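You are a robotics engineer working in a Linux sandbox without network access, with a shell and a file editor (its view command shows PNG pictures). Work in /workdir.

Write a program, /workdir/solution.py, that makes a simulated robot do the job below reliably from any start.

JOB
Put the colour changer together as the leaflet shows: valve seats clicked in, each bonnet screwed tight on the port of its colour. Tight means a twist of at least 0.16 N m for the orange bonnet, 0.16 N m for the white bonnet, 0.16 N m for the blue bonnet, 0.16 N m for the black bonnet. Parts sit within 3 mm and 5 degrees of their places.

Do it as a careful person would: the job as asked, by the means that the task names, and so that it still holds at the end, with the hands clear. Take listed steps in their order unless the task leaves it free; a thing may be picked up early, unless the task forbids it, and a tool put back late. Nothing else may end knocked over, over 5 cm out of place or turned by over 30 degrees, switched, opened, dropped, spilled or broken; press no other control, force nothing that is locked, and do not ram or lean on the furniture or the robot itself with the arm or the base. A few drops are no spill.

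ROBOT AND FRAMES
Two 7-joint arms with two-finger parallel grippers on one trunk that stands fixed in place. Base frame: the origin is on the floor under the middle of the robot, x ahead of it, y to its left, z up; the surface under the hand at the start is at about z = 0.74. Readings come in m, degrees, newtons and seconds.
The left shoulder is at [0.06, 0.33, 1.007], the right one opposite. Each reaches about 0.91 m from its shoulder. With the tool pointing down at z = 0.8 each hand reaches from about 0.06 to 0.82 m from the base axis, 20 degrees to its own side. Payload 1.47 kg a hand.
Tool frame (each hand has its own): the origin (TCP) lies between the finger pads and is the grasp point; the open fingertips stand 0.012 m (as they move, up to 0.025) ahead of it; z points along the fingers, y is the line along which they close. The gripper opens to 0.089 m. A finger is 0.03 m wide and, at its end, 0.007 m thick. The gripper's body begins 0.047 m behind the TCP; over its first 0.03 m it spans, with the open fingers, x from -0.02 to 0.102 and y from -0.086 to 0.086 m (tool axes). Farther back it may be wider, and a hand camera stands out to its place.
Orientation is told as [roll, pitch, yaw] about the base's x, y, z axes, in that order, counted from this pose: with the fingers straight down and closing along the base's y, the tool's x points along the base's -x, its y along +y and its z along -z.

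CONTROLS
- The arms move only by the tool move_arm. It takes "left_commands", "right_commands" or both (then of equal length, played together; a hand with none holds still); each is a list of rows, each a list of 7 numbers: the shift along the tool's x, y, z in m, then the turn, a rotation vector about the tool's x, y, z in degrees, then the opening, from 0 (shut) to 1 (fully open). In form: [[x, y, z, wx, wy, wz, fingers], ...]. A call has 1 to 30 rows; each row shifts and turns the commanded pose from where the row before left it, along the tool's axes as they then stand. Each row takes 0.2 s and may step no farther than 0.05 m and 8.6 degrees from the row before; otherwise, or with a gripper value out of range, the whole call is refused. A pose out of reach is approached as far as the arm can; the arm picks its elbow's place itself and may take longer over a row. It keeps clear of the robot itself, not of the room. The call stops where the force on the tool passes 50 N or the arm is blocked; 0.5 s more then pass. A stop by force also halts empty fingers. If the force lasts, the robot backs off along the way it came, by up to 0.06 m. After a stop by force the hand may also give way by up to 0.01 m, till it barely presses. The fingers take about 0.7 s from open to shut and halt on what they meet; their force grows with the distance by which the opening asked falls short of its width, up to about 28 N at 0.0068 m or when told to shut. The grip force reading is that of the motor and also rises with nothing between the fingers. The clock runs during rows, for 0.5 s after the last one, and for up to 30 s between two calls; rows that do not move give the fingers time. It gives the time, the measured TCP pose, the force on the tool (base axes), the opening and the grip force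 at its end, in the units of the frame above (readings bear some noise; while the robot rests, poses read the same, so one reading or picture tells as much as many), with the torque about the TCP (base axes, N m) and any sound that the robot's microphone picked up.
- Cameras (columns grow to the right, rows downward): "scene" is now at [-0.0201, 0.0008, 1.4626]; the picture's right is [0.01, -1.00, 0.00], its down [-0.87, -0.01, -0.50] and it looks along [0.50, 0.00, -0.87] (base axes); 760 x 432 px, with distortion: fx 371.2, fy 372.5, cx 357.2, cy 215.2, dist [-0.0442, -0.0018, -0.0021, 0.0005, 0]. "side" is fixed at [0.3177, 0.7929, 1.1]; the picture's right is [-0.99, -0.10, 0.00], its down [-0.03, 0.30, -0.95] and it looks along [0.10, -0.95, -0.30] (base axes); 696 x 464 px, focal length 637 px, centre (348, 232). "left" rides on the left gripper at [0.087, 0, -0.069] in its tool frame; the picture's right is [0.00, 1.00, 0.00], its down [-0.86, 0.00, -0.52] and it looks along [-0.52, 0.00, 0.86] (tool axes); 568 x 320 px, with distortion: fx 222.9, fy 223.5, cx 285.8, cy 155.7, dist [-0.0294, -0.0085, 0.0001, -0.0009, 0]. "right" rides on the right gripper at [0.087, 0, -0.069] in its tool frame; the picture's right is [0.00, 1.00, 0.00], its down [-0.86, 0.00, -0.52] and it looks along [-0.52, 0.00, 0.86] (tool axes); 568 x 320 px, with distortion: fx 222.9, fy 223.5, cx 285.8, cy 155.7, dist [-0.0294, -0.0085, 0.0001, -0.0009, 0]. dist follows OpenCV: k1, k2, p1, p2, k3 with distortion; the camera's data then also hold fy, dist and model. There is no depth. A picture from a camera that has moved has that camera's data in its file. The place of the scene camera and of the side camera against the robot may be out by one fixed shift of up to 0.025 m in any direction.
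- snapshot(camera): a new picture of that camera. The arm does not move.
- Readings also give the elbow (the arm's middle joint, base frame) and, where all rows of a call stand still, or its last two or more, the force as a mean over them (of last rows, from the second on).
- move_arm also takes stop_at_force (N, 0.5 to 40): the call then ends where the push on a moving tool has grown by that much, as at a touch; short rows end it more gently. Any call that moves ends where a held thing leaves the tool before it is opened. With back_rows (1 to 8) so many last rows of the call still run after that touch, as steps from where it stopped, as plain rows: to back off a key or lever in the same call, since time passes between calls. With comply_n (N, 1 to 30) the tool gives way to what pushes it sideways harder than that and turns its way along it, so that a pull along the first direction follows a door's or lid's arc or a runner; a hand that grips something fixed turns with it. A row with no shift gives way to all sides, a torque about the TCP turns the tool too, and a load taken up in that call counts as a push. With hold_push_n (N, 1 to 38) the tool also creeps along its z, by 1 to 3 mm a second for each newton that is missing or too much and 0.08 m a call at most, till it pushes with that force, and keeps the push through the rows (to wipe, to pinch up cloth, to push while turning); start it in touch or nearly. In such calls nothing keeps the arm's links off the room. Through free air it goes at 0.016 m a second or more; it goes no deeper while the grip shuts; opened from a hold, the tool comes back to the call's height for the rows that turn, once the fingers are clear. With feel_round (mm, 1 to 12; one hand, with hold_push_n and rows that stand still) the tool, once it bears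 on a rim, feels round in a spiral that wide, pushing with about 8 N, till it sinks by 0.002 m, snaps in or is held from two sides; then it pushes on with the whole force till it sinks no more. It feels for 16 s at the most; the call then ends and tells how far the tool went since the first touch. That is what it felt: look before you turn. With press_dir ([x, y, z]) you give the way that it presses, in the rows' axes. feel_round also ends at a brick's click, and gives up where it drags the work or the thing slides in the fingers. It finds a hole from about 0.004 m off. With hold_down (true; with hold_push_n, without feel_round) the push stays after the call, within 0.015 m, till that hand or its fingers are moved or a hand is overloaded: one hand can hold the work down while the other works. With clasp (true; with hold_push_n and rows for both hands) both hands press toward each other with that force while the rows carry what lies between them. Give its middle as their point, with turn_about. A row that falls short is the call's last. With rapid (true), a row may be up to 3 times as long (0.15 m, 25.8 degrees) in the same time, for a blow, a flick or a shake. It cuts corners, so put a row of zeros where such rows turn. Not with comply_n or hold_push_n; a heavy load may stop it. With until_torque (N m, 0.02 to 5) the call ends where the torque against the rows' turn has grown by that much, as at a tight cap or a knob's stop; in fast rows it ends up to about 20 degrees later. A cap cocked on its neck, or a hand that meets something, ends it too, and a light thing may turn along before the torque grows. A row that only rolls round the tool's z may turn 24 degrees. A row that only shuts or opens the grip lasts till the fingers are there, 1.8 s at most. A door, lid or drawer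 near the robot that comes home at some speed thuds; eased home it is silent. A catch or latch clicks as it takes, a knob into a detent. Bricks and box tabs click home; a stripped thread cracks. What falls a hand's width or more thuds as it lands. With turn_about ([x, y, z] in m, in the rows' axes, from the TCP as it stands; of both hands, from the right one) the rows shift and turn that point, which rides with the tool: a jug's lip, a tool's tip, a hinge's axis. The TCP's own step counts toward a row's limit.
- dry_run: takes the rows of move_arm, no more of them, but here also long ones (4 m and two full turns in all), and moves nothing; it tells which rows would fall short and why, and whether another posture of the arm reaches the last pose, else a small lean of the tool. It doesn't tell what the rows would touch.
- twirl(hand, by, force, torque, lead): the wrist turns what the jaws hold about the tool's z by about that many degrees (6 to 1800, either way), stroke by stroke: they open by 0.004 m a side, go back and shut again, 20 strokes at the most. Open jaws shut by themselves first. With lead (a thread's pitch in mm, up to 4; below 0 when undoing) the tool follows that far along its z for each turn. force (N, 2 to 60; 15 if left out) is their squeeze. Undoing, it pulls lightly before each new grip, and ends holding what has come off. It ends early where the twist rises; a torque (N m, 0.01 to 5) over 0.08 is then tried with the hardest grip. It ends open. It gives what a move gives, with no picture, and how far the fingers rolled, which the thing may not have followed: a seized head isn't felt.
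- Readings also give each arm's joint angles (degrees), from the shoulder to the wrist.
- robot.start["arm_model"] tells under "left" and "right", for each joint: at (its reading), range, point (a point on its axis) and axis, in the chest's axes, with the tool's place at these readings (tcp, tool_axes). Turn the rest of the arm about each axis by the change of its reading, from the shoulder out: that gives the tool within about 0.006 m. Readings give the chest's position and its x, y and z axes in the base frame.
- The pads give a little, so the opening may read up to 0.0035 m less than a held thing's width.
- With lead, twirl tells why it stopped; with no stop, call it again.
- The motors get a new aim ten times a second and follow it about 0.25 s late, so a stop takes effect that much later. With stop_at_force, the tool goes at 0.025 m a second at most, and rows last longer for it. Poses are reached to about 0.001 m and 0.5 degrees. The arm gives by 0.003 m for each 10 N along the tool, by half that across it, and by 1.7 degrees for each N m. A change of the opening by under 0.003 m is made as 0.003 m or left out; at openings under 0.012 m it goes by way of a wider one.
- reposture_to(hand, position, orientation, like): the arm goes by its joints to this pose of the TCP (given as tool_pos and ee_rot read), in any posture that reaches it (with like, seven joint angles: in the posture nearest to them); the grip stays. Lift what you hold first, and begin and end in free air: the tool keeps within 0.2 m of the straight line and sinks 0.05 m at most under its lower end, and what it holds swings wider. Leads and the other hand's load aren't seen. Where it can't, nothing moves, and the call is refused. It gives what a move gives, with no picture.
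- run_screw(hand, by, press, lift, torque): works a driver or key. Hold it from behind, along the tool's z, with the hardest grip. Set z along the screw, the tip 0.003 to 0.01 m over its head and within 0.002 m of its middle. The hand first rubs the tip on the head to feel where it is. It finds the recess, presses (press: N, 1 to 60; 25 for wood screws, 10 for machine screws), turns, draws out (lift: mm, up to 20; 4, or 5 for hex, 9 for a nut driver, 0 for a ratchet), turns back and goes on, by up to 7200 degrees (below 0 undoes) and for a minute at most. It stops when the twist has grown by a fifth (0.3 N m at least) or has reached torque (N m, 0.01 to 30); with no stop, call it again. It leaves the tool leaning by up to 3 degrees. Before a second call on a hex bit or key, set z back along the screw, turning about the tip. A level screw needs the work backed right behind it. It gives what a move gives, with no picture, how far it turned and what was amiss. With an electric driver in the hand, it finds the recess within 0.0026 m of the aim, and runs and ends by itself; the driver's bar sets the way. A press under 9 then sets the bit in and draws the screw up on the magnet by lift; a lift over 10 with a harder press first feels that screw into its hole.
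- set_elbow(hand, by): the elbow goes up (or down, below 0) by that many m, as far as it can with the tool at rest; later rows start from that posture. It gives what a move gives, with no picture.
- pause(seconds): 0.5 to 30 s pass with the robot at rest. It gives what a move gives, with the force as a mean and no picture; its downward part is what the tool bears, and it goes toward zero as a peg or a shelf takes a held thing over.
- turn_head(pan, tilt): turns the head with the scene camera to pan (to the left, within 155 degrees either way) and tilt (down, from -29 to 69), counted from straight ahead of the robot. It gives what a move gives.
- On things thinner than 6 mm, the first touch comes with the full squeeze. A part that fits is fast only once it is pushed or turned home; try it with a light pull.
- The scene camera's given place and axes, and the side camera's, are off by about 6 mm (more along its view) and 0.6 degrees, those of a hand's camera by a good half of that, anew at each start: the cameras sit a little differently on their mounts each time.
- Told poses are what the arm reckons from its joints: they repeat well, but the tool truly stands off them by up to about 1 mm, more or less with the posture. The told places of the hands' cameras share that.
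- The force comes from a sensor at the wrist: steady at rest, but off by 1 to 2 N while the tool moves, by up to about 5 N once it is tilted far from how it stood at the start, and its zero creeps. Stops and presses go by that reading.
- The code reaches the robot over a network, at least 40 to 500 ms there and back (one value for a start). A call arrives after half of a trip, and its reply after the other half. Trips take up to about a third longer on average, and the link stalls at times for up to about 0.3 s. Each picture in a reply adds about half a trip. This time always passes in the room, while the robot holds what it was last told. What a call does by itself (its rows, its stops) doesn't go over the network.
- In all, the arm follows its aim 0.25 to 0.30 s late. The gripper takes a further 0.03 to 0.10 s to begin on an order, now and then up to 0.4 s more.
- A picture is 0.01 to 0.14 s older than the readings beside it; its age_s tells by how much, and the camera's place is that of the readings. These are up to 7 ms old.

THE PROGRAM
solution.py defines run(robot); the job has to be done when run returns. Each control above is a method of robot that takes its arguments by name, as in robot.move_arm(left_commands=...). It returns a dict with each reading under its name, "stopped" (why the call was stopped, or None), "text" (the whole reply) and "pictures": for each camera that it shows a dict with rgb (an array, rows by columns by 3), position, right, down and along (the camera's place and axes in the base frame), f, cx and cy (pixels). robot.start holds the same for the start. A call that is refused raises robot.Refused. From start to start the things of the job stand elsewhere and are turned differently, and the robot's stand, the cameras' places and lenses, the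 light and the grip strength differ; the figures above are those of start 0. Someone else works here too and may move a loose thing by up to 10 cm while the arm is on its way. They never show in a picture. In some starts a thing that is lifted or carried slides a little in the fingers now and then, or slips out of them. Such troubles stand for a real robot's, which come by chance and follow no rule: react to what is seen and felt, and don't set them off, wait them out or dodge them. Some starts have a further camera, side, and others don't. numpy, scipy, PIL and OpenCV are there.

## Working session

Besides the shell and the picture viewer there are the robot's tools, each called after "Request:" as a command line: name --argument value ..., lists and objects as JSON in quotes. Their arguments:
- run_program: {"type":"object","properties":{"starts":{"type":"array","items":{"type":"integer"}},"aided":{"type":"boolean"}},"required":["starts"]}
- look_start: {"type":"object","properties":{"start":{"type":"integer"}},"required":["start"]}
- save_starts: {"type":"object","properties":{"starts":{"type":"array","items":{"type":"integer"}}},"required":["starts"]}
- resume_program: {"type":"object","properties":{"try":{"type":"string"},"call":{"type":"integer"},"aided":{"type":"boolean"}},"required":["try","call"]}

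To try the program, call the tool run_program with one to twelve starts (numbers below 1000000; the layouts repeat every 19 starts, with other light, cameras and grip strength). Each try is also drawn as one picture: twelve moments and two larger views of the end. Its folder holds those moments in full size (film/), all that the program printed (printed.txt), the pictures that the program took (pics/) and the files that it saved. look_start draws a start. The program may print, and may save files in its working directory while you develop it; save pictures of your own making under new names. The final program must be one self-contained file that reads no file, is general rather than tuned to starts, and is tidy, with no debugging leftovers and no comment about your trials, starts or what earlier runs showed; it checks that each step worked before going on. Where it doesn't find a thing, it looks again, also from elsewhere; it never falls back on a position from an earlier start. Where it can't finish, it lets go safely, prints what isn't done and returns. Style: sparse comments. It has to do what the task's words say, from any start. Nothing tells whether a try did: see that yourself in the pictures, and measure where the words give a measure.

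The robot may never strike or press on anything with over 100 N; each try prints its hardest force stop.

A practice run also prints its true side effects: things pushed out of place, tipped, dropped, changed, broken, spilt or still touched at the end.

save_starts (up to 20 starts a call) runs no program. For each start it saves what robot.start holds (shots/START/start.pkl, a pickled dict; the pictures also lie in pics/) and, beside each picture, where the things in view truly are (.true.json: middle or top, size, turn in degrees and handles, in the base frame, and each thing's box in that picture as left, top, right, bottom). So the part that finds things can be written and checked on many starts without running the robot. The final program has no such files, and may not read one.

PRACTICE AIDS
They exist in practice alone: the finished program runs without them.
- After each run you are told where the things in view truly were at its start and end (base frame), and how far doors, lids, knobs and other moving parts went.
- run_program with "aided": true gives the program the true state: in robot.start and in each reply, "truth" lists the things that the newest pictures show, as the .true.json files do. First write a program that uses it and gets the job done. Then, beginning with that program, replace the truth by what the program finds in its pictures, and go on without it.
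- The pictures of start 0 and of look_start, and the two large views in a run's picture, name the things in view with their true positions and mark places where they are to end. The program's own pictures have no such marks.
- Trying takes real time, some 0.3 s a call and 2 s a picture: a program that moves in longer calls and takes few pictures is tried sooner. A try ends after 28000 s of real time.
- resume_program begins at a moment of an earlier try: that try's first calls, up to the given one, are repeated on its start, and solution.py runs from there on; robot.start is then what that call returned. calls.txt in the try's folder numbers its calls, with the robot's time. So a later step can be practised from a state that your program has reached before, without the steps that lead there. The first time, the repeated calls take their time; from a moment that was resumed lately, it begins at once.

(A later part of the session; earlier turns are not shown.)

View /workdir/v/a.png

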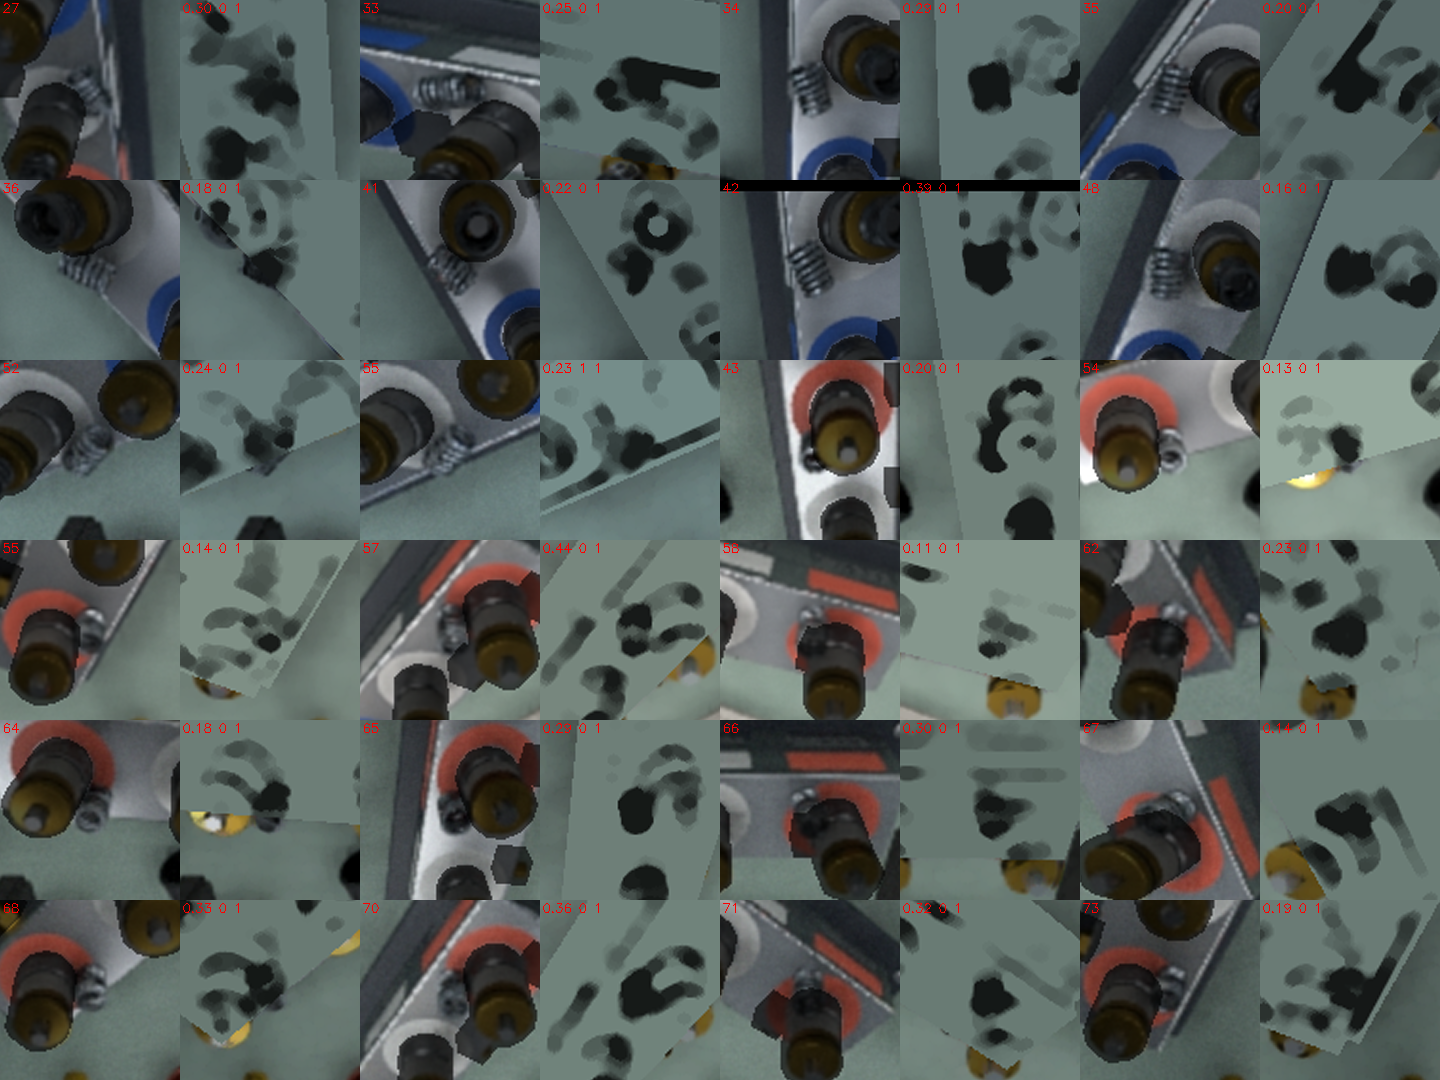

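```bash
cd /workdir && ls && cat mk.sh build.sh sm.sh lg.sh && wc -l src/*.py
```

```text
build.sh
cal.pkl
cam.py
col1.py
common.py
dev.py
ed.py
full.py
h.py
kin.py
lg.sh
lib0.py
logw.py
mfind.py
mk.sh
mont.py
pics
pl.sh
probe.py
probe2.py
runs
shots
sm.sh
sol_019.py
solution.py
src
start0
t1.py
t10.py
t11.py
t12.py
t13.py
t14.py
t15.py
t16.py
t17.py
t2.py
t3.py
t4.py
t5.py
t6.py
t7.py
t8.py
t9.py
test1.py
tr.py
v
worlds.pkl
#!/bin/bash
cd /workdir; ./build.sh; (cat full.py; sed "s/^#OPT/$1/" logw.py) > solution.py; python3 -m pyflakes full.py 2>/dev/null; python3 -c "import solution"
#!/bin/bash
cd /workdir; cat src/*.py > ${1:-full.py}
#!/bin/bash
# sm.sh runprefix : one-line summaries
for d in runs/$1_start*; do echo -n "${d#runs/}: "; awk '$2=="gauge"{printf "[g %s %s] ",substr($3,1,1),$4} $2=="feel_top"&&$3!~/^[lr]$/{h=$3} $2=="tighten"&&($3=="True"||$3=="False"){tw=$NF; sub(/\]/,"",tw); printf "(%s)",tw} /advance DONE/{printf "%s:%.1f ", substr($5,1,3), h*1000} /END/{printf "T=%s",$1}' $d/log.txt; echo; grep -cE "pop|passed its limit" $d/log.txt | sed 's/^0$//;/^$/d;s/^/   pops or limits: /'; done
#!/bin/bash
# lg.sh run [from] [to] : compact log
cut -c1-${W:-220} runs/$1/log.txt | grep -vE '^[0-9]* (PIC|ELBOW|fell_in False)' | awk -v a=${2:-0} -v b=${3:-99999} '$1>=a && $1<=b'
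   135 src/10_base.py
   392 src/20_vision.py
   136 src/30_scene.py
   256 src/40_arm.py
   296 src/50_world.py
   308 src/60_plan.py
   203 src/70_job.py
   441 src/80_steps.py
  2167 total
```

```bash
cd /workdir && cat src/10_base.py src/20_vision.py
```

```text
"""Assembles the colour changer: seats, needles, springs, strainer, bonnets."""
import collections
import copy
import functools
import itertools
import re
from dataclasses import dataclass, replace

import cv2
import numpy as np
from scipy.spatial.transform import Rotation

MM = 0.001
UP = np.array([0.0, 0.0, 1.0])
TABLE = 0.74
BLOCK_TOP = TABLE + 48 * MM
NECK_TOP = TABLE + 60 * MM
STAND_TOP = TABLE + 10 * MM
PORTS = {"orange": 93 * MM, "white": 31 * MM, "blue": -31 * MM, "black": -93 * MM}
LEAFLET_LEAN = np.radians(28)

ANY, HOLE, WHITE, BLACK, STEEL, ORANGE, BLUE, YELLOW, BENCH, SHADED_WHITE, COILS = range(11)
PAINT = {"orange": ORANGE, "white": WHITE, "blue": BLUE, "black": BLACK}


@dataclass(frozen=True, eq=False)
class Kind:
    """A part that is round about its axis. Lengths in mm from its middle, upward as fitted."""
    name: str
    tubes: tuple        # (bottom, top, radius, bore radius, colour)
    colour: int
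    girth: float        # the radius that the fingers meet
    hold: tuple         # (bottom, top) of the stretch that the pads take
    bite: float         # how far the fingertips reach down that stretch
    home: float         # height of its middle over the table when fitted
    lying: tuple        # (height of its middle, slope of its axis in degrees) at rest
    count: int = 1

    @property
    def radius(self):
        return self.girth * MM

    @property
    def half(self):
        return max(t[1] for t in self.tubes) * MM


SEAT = Kind("valve seat",
            ((0, 12, 11.5, 2.3, WHITE), (-5.5, 0, 8.8, 2.3, WHITE), (-7.4, -5.5, 8.8, 2.3, BLACK),
             (-12, -7.4, 8.8, 2.3, WHITE)),
            WHITE, 11.5, (0, 12), 8, 60, ((11.5, 0), (10, 11)), 3)
NEEDLE = Kind("piston needle",
              ((-20, 2, 1.6, 0, STEEL), (2, 5.7, 11.3, 0, YELLOW), (5.7, 7.4, 11.3, 0, BLACK),
               (7.4, 11, 11.3, 0, YELLOW), (11, 20, 3.4, 0, STEEL)),
              YELLOW, 11.5, (2, 11), 7.5, 70, ((11.3, -2), (9.5, 25), (16, -45)), 3)
SPRING = Kind("valve spring", ((-10, 10, 6.7, 0, COILS),), COILS, 7.5, (-10, 10), 9, 91.5, ((7.5, 0),), 3)
STRAINER = Kind("paint strainer",
                ((-26, -14.2, 8.6, 0, YELLOW), (-14.2, 20, 8.5, 0, STEEL), (20, 26, 8.6, 0, YELLOW)),
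                YELLOW, 8.8, (-26, 26), 14, 74, ((8.8, 0),))
BONNETS = {name: Kind(name + " bonnet",
                      ((-29.5, 8, 17, 14, paint), (8, 25, 17.6, 14, paint), (25, 26, 17.5, 0, HOLE),
                       (25.01, 29.5, 17.6, 0, paint)),
                      paint, 17.5, (8, 29.5), 18, 77.5, ((17.5, 0),))
           for name, paint in PAINT.items()}
KINDS = (*BONNETS.values(), STRAINER, NEEDLE, SEAT, SPRING)


@dataclass(eq=False)
class Part:
    kind: Kind
    centre: np.ndarray
    axis: np.ndarray
    score: float = 0.0
    sunk_to: float = 0.0    # the height below which it is hidden in a post or a port
    doubtful: bool = False  # the way it rests has yet to be seen from close by
    bumped: tuple = ()      # tool poses in which the hand met something on its way to it

    @property
    def tilt(self):
        return np.degrees(np.arccos(np.clip(self.axis[2], -1, 1)))

    @property
    def merit(self):
        """Its score, less an allowance for resting in an unusual way."""
        if self.kind in BONNETS.values() or self.tilt < 5:
            return self.score + 0.12 * (self.sunk_to > 0)
        return self.score - (0.06 if self.tilt < 110 else 0.12)

    def at(self, height_mm):
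        return self.centre + self.axis * height_mm * MM


def unit(v):
    return v / (np.linalg.norm(v, axis=-1, keepdims=True) + 1e-12)


def ramp(x, zero, one):
    return np.clip((x - zero) / (one - zero), 0, 1)


def heading(degrees, slope=0.0):
    a, b = np.radians(degrees), np.radians(slope)
    return np.array([np.cos(a) * np.cos(b), np.sin(a) * np.cos(b), np.sin(b)])


def spin(vector):
    return cv2.Rodrigues(np.asarray(vector, float))[0]


def frame(z, toward_x):
    """Axes as columns, with this z and with x as near as can be to toward_x."""
    x = toward_x - z * (toward_x @ z)
    if x @ x < 1e-10:
        x = np.cross(z, [0.3, 0.8, 0.52])
    x = unit(x)
    return np.column_stack([x, np.cross(z, x), z])


def angle_between(a, b):
    return np.degrees(np.arccos(np.clip((np.trace(a.T @ b) - 1) / 2, -1, 1)))


def solve(residuals, spread, start=None, rounds=4):
    """Robust least squares on pixel residuals; spread is each unknown's prior width about zero."""
    spread = np.asarray(spread, float)
    x = np.zeros(len(spread)) if start is None else start / spread
    step = np.minimum(1e-4 / spread, 1)
    for _ in range(rounds):
        r, w = residuals(x * spread)
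        J = np.array([(residuals((x + h * e) * spread)[0] - r) / h
                      for h, e in zip(step, np.eye(len(x)))]).T
        scale = max(0.4, 1.5 * np.median(np.abs(r[w > 0.1]))) if (w > 0.1).any() else 1
        w = w / (1 + (r / scale) ** 2) ** 2
        x = x - np.linalg.solve(J.T @ (J * w[:, None]) + np.eye(len(x)), J.T @ (w * r) + x)
    return x * spread


# ---------------------------------------------------------------- pictures

@dataclass
class Outline:
    """Points on visible edges, the way across each edge, and the colours behind and ahead."""
    points: np.ndarray
    across: np.ndarray
    inner: np.ndarray
    outer: np.ndarray

    def moved(self, rotation, shift):
        return Outline(self.points @ rotation.T + shift, self.across @ rotation.T, self.inner, self.outer)

    def only(self, keep):
        return Outline(self.points[keep], self.across[keep], self.inner[keep], self.outer[keep])


def joined(outlines):
    return Outline(*(np.concatenate([getattr(o, name) for o in outlines])
                     for name in ("points", "across", "inner", "outer")))


def circle(count):
    a = (np.arange(count) + 0.5) * 2 * np.pi / count
    return np.column_stack([np.cos(a), np.sin(a), 0 * a])


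def straight_edge(a, b, count, inner, outer=ANY):
    """A level edge from a to b, with the inner colour on its left."""
    points = a + (b - a) * ((np.arange(count) + 0.5) / count)[:, None]
    return Outline(points, np.tile(unit(np.cross(b - a, UP)), (count, 1)),
                   np.full(count, inner), np.full(count, outer))


def first_hit(kind, origins, way):
    """Colour, depth and surface normal where parallel rays meet a part, in its own frame and in mm."""
    depth, colour, normal = np.full(len(origins), np.inf), np.full(len(origins), ANY), 0 * origins
    a, b = way[:2] @ way[:2], origins[:, :2] @ way[:2]
    for low, high, radius, bore, paint in kind.tubes:
        hits = []
        for r, sign, seen in ((radius, -1, paint), (bore, 1, HOLE)):
            disc = b * b - a * ((origins[:, :2] ** 2).sum(1) - r * r)
            t = (-b + sign * np.sqrt(np.abs(disc))) / a
            at = origins + t[:, None] * way
            hits.append((t, (disc > 0) & (at[:, 2] >= low) & (at[:, 2] <= high) & (r > 0), seen, unit(at * [1, 1, 0])))
        for z, sign in ((low, -1), (high, 1)):
            t = (z - origins[:, 2]) / way[2]
            r = np.linalg.norm(origins[:, :2] + t[:, None] * way[:2], axis=1)
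            hits.append((t, (r >= bore) & (r <= radius), paint, 0 * origins + sign * UP))
        for t, ok, seen, facing in hits:
            ok = ok & (t < depth)
            depth[ok], colour[ok], normal[ok] = t[ok], seen, facing[ok]
    return colour, depth, normal


@functools.lru_cache(maxsize=None)
def template(kind, view_angle, gap):
    """A part's edges and creases, seen at view_angle from its axis, and the normals either side."""
    way = heading(0, 90 - view_angle)
    pitch = max(1.2 * gap, kind.radius / MM / 7)
    points, along = [], []
    for low, high, radius, bore, _ in kind.tubes:
        for r, z in itertools.product((radius, bore) if bore else (radius,), (low, high)):
            ring = circle(max(6, int(2 * np.pi * r / pitch)))
            points.append(ring * r + UP * z)
            along.append(np.cross(UP, ring))
        count = int(round((high - low) * way[0] / pitch))
        for side in (-radius, radius) if count else ():
            z = low + (high - low) * (np.arange(count) + 0.5) / count
            points.append(np.column_stack([0 * z, 0 * z + side, z]))
            along.append(np.tile(UP, (count, 1)))
    points, across = np.concatenate(points), np.cross(way, np.concatenate(along))
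    length = np.linalg.norm(across, axis=1)
    across = unit(across)
    (a, _, na), (b, _, nb), (near_a, da, near_na), (near_b, db, near_nb) = (
        first_hit(kind, points + s * across, way) for s in (-gap, gap, -0.01, 0.01))
    crease = (a == b) & (np.abs(na - nb)[:, 2] > 0.5) & (np.abs(near_na - near_nb)[:, 2] > 0.5)
    keep = (((a != b) & (near_a != near_b) | crease) & (np.maximum(a, b) > HOLE)
            & (np.minimum(da, db) > -2.5) & (length > 0.15))
    swap = a < b
    across[swap] *= -1
    normals = np.where(swap[:, None], [nb, na], [na, nb])
    flat = points - np.outer(points @ way, way)
    chosen = []
    for i in np.flatnonzero(keep):
        if all(np.linalg.norm(flat[chosen] - flat[i], axis=1) + 2 * pitch * (across[chosen] @ across[i] < 0)
               > 0.7 * pitch):
            chosen.append(i)
    return Outline(points * MM, across, np.maximum(a, b), np.minimum(a, b)).only(chosen), normals[:, chosen]


def bench_colour(rgb):
    """The median of the greenish grey pixels, or None where there are too few."""
    v = cv2.blur(rgb, (5, 5))[::3, ::3].reshape(-1, 3).astype(float) + 1
    green = np.log(v[:, 1]) - 0.5 * np.log(v[:, 0] * v[:, 2])
    v = v[(green > 0.05) & (green < 0.22) & (v[:, 1] > 60) & (np.abs(np.log(v[:, 0] / v[:, 2]) + 0.1) < 0.25)]
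    return np.median(v, 0) if len(v) > 500 else None


def colour_gates(shade):
    """How well each pixel suits each colour; shade is the log of its ratio to the bench."""
    light = shade[..., 1]
    red, blue = shade[..., 0] - light, shade[..., 2] - light
    grey = ramp(np.hypot(red - 0.15, blue - 0.05), 0.42, 0.26)
    bench = ramp(np.hypot(red, blue), 0.13, 0.06) * ramp(light, -0.8, -0.5) * ramp(light, 0.4, 0.25)
    gates = {ANY: 1 + 0 * light, HOLE: 1 + 0 * light, BENCH: bench,
             WHITE: grey * ramp(light, -0.45, -0.1) * ramp(red + 0.3 * np.maximum(light, 0), 0.04, 0.11),
             SHADED_WHITE: grey * ramp(light, -1.1, -0.7) * (1 - 0.4 * bench),
             BLACK: ramp(np.hypot(red - 0.1, blue - 0.1), 0.55, 0.35) * ramp(light, -0.2, -0.55) * (1 - 0.7 * bench),
             COILS: ramp(np.hypot(red - 0.1, blue - 0.1), 0.55, 0.35) * ramp(light, 0.1, -0.3) * (1 - 0.8 * bench),
             STEEL: grey * ramp(red + blue, 0.05, 0.16),
             ORANGE: ramp(red, 0.35, 0.55) * ramp(blue, -0.7, -0.45),
             BLUE: ramp(blue - red, 0.35, 0.7) * ramp(shade[..., 2], -1.5, -0.9),
             YELLOW: ramp(blue, -0.25, -0.55) * ramp(red, 0.1, 0.22) * ramp(red + 0.6 * blue, 0.45, 0.2)}
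    return np.concatenate([gates[c] for c in sorted(gates)]).astype(np.float32)


def disc(size):
    return cv2.getStructuringElement(cv2.MORPH_ELLIPSE, (size, size))


def lookup(image, uv):
    flat = uv.reshape(-1, uv.shape[-2], 2).astype(np.float32)
    out = cv2.remap(image, flat, None, cv2.INTER_LINEAR, borderMode=cv2.BORDER_CONSTANT)
    return out.reshape(uv.shape[:-1] + image.shape[2:])


class View:
    """One picture with its camera."""

    def __init__(self, picture, bench):
        self.rgb = picture["rgb"]
        self.bench = bench
        self.height, self.width = self.rgb.shape[:2]
        self.focal = np.array([picture["f"], picture.get("fy", picture["f"])])
        self.middle = np.array([picture["cx"], picture["cy"]])
        self.dist = np.array(picture.get("dist", np.zeros(5)), float)
        u, _, vt = np.linalg.svd(np.column_stack([picture["right"], picture["down"], picture["along"]]))
        self.told = np.array(picture["position"], float), u @ vt
        self.mount(np.zeros(6))
        self.clear = np.zeros((self.height, self.width), np.float32)
        self.clear[1:-1, 1:-1] = 1
        self.backdrop = np.zeros_like(self.clear)   # 1 on the manifold, 2 on its top
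        self.layers, self.dulled = {}, None
        self.shadowed = False   # under the gripper, colours and shading tell nothing

    def suited_to(self, kind):
        """For the spring, the picture with finely striped patches made dark and the backdrop pale."""
        if kind is not SPRING:
            return self
        if self.dulled is None:
            self.dulled = copy.copy(self)
            low, high = (cv2.morphologyEx(self.rgb, way, disc(5)) + 1.0 for way in (cv2.MORPH_OPEN, cv2.MORPH_CLOSE))
            stripes = cv2.blur(np.log(high / low).mean(-1), (3, 3))
            patches = ramp(cv2.medianBlur(np.minimum(255 * stripes, 255).astype(np.uint8), 9) / 255, 0.1, 0.26)
            value = np.log(low.max(-1)).astype(np.float32)
            darker = cv2.morphologyEx(np.where(self.backdrop > 1, value, np.float32(0)), cv2.MORPH_CLOSE, disc(31)) - value
            spots = cv2.morphologyEx(ramp(darker, 0.2, 0.55) * (self.backdrop > 0), cv2.MORPH_OPEN, disc(5))
            patches = cv2.morphologyEx(np.maximum(patches, spots), cv2.MORPH_OPEN, disc(7))
            self.dulled.rgb = np.where(self.backdrop[..., None] > 0, self.bench * (1 - 0.8 * patches[..., None]),
                                       low * (1 - 0.6 * ramp(stripes, 0.12, 0.4))[..., None])
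            self.dulled.layers, self.dulled.dulled = {}, self.dulled
        return self.dulled

    def mount(self, error):
        """Sets the camera's shift and turn from its told place, in its own axes."""
        place, axes = self.told
        self.place, self.axes = place + axes @ error[:3], axes @ spin(error[3:])

    def pixels(self, points):
        q = (points - self.place) @ self.axes
        depth = np.maximum(q[..., 2], 0.005)
        x, y = q[..., 0] / depth, q[..., 1] / depth
        r = np.minimum(x * x + y * y, 3.2)
        k1, k2, p1, p2, k3 = self.dist
        g = 1 + r * (k1 + r * (k2 + r * k3))
        return np.stack([x * g + np.clip(2 * p1 * x * y + p2 * (r + 2 * x * x), -0.1, 0.1),
                         y * g + np.clip(p1 * (r + 2 * y * y) + 2 * p2 * x * y, -0.1, 0.1)],
                        -1) * self.focal + self.middle

    def on_level(self, uv, z):
        flat = cv2.undistortPoints(((uv - self.middle) / self.focal).reshape(-1, 1, 2), np.eye(3), self.dist)
        ray = np.column_stack([flat[:, 0], np.ones(len(flat))]).reshape(uv.shape[:-1] + (3,)) @ self.axes.T
        return self.place + ray * ((z - self.place[2]) / np.minimum(ray[..., 2], -0.05))[..., None]

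    def pixel_size(self, point):
        return np.sqrt(max((point - self.place) @ self.axes[:, 2], 0.02)
                       * np.linalg.norm(point - self.place)) / self.focal[0]

    def cover(self, mask, points, value):
        hull = cv2.convexHull(np.clip(self.pixels(points), -5000, 5000).round().astype(np.int32))
        cv2.fillConvexPoly(mask, hull, value)

    def layer(self, gap):
        """Shade and colour gates, smoothed to suit samples gap pixels either side of an edge."""
        if gap not in self.layers:
            smooth = cv2.GaussianBlur(self.rgb.astype(np.float32), (0, 0), 0.5 * gap)
            shade = np.log((smooth + 6) / (self.bench + 6)).astype(np.float32)
            self.layers[gap] = shade, colour_gates(shade)
        return self.layers[gap]

    def gate(self, colour, gap):
        return self.layer(gap)[1][colour * self.height:(colour + 1) * self.height]

    def project(self, outline):
        uv = self.pixels(outline.points)
        tangent = np.cross(outline.across, outline.points - self.place)
        level = np.abs(outline.across[:, 2]) < 1e-9
        tangent[level] = np.cross(outline.across[level], UP)
        step = self.pixels(outline.points + 0.2 * MM * unit(tangent)) - uv
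        normal = unit(step[:, ::-1] * [1, -1])
        side = ((self.pixels(outline.points + 0.2 * MM * outline.across) - uv) * normal).sum(1)
        return uv, normal * np.where(side < 0, -1, 1)[:, None]

    def evidence(self, outline, uv, normal, gap):
        """For each edge sample: how well the colours suit, the contrast, and whether it is in sight."""
        shade, gates = self.layer(gap)
        a, b = uv - gap * normal, uv + gap * normal
        seen = lookup(self.clear, a) * lookup(self.clear, b)
        change = lookup(shade, a) - lookup(shade, b)
        light = change.mean(-1)
        tint = np.hypot(change[..., 0] - change[..., 1], change[..., 2] - change[..., 1])
        contrast = np.where(outline.outer == HOLE, np.maximum(light, 0),
                            np.where(np.isin(outline.inner, (BLACK, COILS)), np.maximum(-light, 0),
                                     np.hypot(light, 1.3 * tint)))
        rows = np.array([0.0, self.height])
        inner, outer = outline.inner[:, None] * rows, outline.outer[:, None] * rows
        suits = lookup(gates, a + inner) * np.where(outline.outer == ANY, 1 - 0.5 * lookup(gates, b + inner),
                                                    0.4 + 0.6 * lookup(gates, b + outer))
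        return suits * seen, contrast, seen

    def match(self, outline, gap=1.3, shifts=np.zeros((1, 2)), hidden=0.25):
        """How well the picture shows an outline, from 0 to 1, at each shift in pixels."""
        uv, normal = self.project(outline)
        suits, contrast, seen = self.evidence(outline, uv + shifts[:, None], normal, gap)
        good = suits * contrast / (contrast + 0.15)
        return (good.sum(-1) + hidden * 0.5 * (1 - seen).sum(-1)) / (
            seen.sum(-1) + hidden * 2 * (1 - seen).sum(-1) + 1e-6)

    def edges(self, outline, reach):
        """The nearby edge in the picture for each outline point: its pixel, its normal and a weight."""
        uv, normal = self.project(outline)
        offsets = np.arange(-reach - 1, reach + 1.01, 0.5)
        line = uv + offsets[:, None, None] * normal
        suits, contrast, _ = self.evidence(outline, line, normal, 1.3)
        strength = (suits + 0.02) * contrast * (1 - 0.5 * (offsets / (reach + 1)) ** 2)[:, None]
        best, index = strength.argmax(0), np.arange(len(uv))
        smooth = cv2.GaussianBlur(self.rgb.astype(np.float32), (0, 0), 0.6)
        slope = np.linalg.norm(lookup(smooth, line - 0.7 * normal) - lookup(smooth, line + 0.7 * normal), axis=-1)
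        pull = slope ** 3 * np.exp(-0.5 * ((offsets[:, None] - offsets[best]) / 1.3) ** 2) + 1e-9
        offset = (pull * offsets[:, None]).sum(0) / pull.sum(0)
        weight = suits[best, index] * ramp(contrast[best, index], 0.05, 0.35) * (np.abs(offset) < reach + 0.5)
        return uv + offset[:, None] * normal, normal, weight

    def outline_of(self, part, gap=1.3):
        way = unit(part.centre - self.place)
        view_angle = 3 * int(np.degrees(np.arccos(np.clip(way @ part.axis, -1, 1))) // 3) + 1.5
        gap_mm = 1.5 ** round(np.log(gap * self.pixel_size(part.centre) / MM) / np.log(1.5))
        outline, normals = template(part.kind, view_angle, gap_mm)
        axes = frame(part.axis, way)
        outline = outline.moved(axes, part.centre)
        if self.shadowed:
            outline.inner = outline.outer = np.full(len(outline.points), ANY)
            return outline
        # The light comes from above, so a crease shows where one of its faces looks up.
        lit_inner, lit_outer = normals @ axes[2]
        crease = outline.inner == outline.outer
        outline.across[crease & (lit_outer > lit_inner)] *= -1
        lit = np.where(crease, np.maximum(lit_inner, lit_outer), lit_inner)
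        outline.inner = np.where((outline.inner == WHITE) & (lit < 0.45), SHADED_WHITE, outline.inner)
        outline.outer = np.where(crease, HOLE, np.where(outline.outer == WHITE, SHADED_WHITE, outline.outer))
        shows = ~crease | (np.abs(lit_inner - lit_outer) > 0.7) & np.isin(outline.inner, (WHITE, YELLOW))
        return outline.only(shows & (outline.points[:, 2] > part.sunk_to))

    def on_stripe(self, part):
        """Whether a part's colour runs on to both sides of it, as on a painted line or a dark edge."""
        rings = np.array([circle(32) * max(part.kind.half, 0.014) * r + part.centre for r in (1.5, 2.1, 2.7)])
        gate = lookup(self.suited_to(part.kind).gate(part.kind.colour, 1.3), self.pixels(rings))
        ways = np.max([np.roll(gate, shift, 1) for shift in (-1, 0, 1)], 0).min(0)
        return part.kind.colour != WHITE and np.minimum(ways, np.roll(ways, 16)).max() > 0.4

    def score(self, part):
        """How well a part shows, with weight on its weakest side."""
        view, outline = self.suited_to(part.kind), self.outline_of(part)
        uv, normal = view.project(outline)
        suits, contrast, seen = (e[0] for e in view.evidence(outline, uv[None], normal, 1.3))
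        good = suits * contrast / (contrast + 0.15)
        mean = (good.sum() + 0.12 * (1 - seen).sum()) / (seen.sum() + 0.5 * (1 - seen).sum() + 1e-6)
        sides = (circle(8)[:, :2] @ normal.T > 0.75) * (outline.outer == ANY)
        weakest = np.sort((sides @ good + mean) / (sides @ seen + 1))[:2].mean()
        return float(0.6 * mean + 0.4 * min(weakest, mean))


def refine(part, views, reaches=(4, 2, 1.5), free=0.0, grip_axes=None):
    """Fits a part to the edges. Unless free, it keeps its rest on the bench or its slant between the pads."""
    if grip_axes is None:
        ways, axes = np.eye(3), frame(part.axis, UP)
        slope = 0.01 + 0.3 * free
        spread = [0.01, 0.01, (0.7 + 10 * free) * MM, slope if abs(part.axis[2]) > 0.95 else 0.3, slope]
    else:
        ways, axes = grip_axes, frame(part.axis, grip_axes[:, 1])
        spread = [2 * MM, 0.7 * MM, 2 * MM, 0.003 + 0.1 * free, 0.003]

    def posed(x):
        return Part(part.kind, part.centre + ways @ x[:3], spin(axes[:, :2] @ x[3:]) @ part.axis, 0.0, part.sunk_to)

    x = np.zeros(5)
    for reach in reaches:
        now = posed(x)
        back = spin(axes[:, :2] @ x[3:])
        sights = []
        for view in views:
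            outline = view.outline_of(now)
            sights.append((view, (outline.points - now.centre) @ back, *view.suited_to(part.kind).edges(outline, reach)))

        def residuals(y):
            turned = spin(axes[:, :2] @ y[3:])
            r = [((v.pixels(p @ turned.T + part.centre + ways @ y[:3]) - uv) * n).sum(1)
                 for v, p, uv, n, _ in sights]
            return np.concatenate(r), np.concatenate([s[4] for s in sights])

        x = solve(residuals, spread, x, 3)
    fitted = posed(x)
    fitted.score = float(np.mean([view.score(fitted) for view in views]))
    return fitted


def end_shade(part, views):
    """How much lighter a lying part's upper end is than its lower, each seen from its own side."""
    shades = []
    for sign in (1, -1):
        end = part.centre + sign * part.kind.half * part.axis
        view = max(views, key=lambda v: sign * unit(v.place - end) @ part.axis)
        if sign * unit(view.place - end) @ part.axis < 0.2:
            return 0.0
        patch = end + 6 * MM * circle(8) @ frame(part.axis, UP).T
        shades.append(np.median(lookup(view.layer(1.3)[0], view.pixels(patch))))
    return shades[0] - shades[1]


def rests(kind, floor):
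    """The ways a part can rest on a level surface, as (height of its middle, axis)."""
    poses = [(floor + kind.half, axis) for axis in {NEEDLE: (), SPRING: (UP,)}.get(kind, (UP, -UP))]
    step = 15 if kind.half > 15 * MM else 30
    for height, slope in kind.lying:
        poses += [(floor + height * MM, heading(a, slope)) for a in range(0, 180 if kind is SPRING else 360, step)]
    return poses


def search(view, kind, uv, poses, span=0.0, sunk_to=0.0, best=3):
    """The best fits of a part whose middle lies near a pixel."""
    view = view.suited_to(kind)
    size = view.pixel_size(view.on_level(uv, poses[0][0]))
    gap = 1.3 * 2 ** max(0, round(np.log2(max(kind.radius, 0.6 * kind.half) / size / 7)))
    span = max(span, kind.half if kind in (STRAINER, NEEDLE) else 0.7 * kind.radius)
    steps = np.arange(-int(span / size / gap) - 1, int(span / size / gap) + 2) * gap
    shifts = np.array(list(itertools.product(steps, steps)))
    found = []
    for z, axis in poses:
        fit = view.match(view.outline_of(Part(kind, view.on_level(uv, z), axis, 0, sunk_to), gap), gap, shifts)
        found.append((fit.max() + 0.08 * (axis[2] > 0.95), z, axis, shifts[fit.argmax()]))
    found.sort(key=lambda f: -f[0])
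    chosen = []
    for fit, z, axis, shift in found:
        if fit > 0.2 and len(chosen) < best and all(axis @ p.axis < 0.75 or abs(z - p.centre[2]) > 7 * MM
                                                    for p in chosen):
            chosen.append(Part(kind, view.on_level(uv + shift, z), axis, 0, sunk_to))
    return sorted((refine(p, [view], (1.5 * gap, 2, 1.5)) for p in chosen), key=lambda p: -p.merit)


def seeds(view, kind, allowed, count):
    """Pixels at the middle of patches of a part's colour and of about its size."""
    gate = view.suited_to(kind).gate(kind.colour, 1.3) * allowed
    rows, columns = np.mgrid[:view.height:8, :view.width:8]
    ground = view.on_level(np.stack([columns, rows], -1).astype(float), TABLE + 0.02) - view.place
    size = np.sqrt(np.maximum(ground @ view.axes[:, 2], 0.02) * np.linalg.norm(ground, axis=-1))
    radius = cv2.resize(kind.radius * view.focal[0] / size, (view.width, view.height))
    response = np.zeros_like(gate)
    for r in 2.0 * 1.5 ** np.arange(8):
        here = (radius > r / 1.23) & (radius <= r * 1.23)
        if (here & (gate > 0.3)).any():
            blob = cv2.GaussianBlur(gate, (0, 0), 0.6 * r) - cv2.GaussianBlur(gate, (0, 0), 1.5 * r)
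            response[here] = blob[here]
    found = []
    response *= allowed
    while len(found) < count and response.max() > 0.1:
        row, column = np.unravel_index(response.argmax(), response.shape)
        found.append(np.array([column, row], float))
        cv2.circle(response, (int(column), int(row)), int(1.5 * radius[row, column]) + 1, 0, -1)
    return found
```

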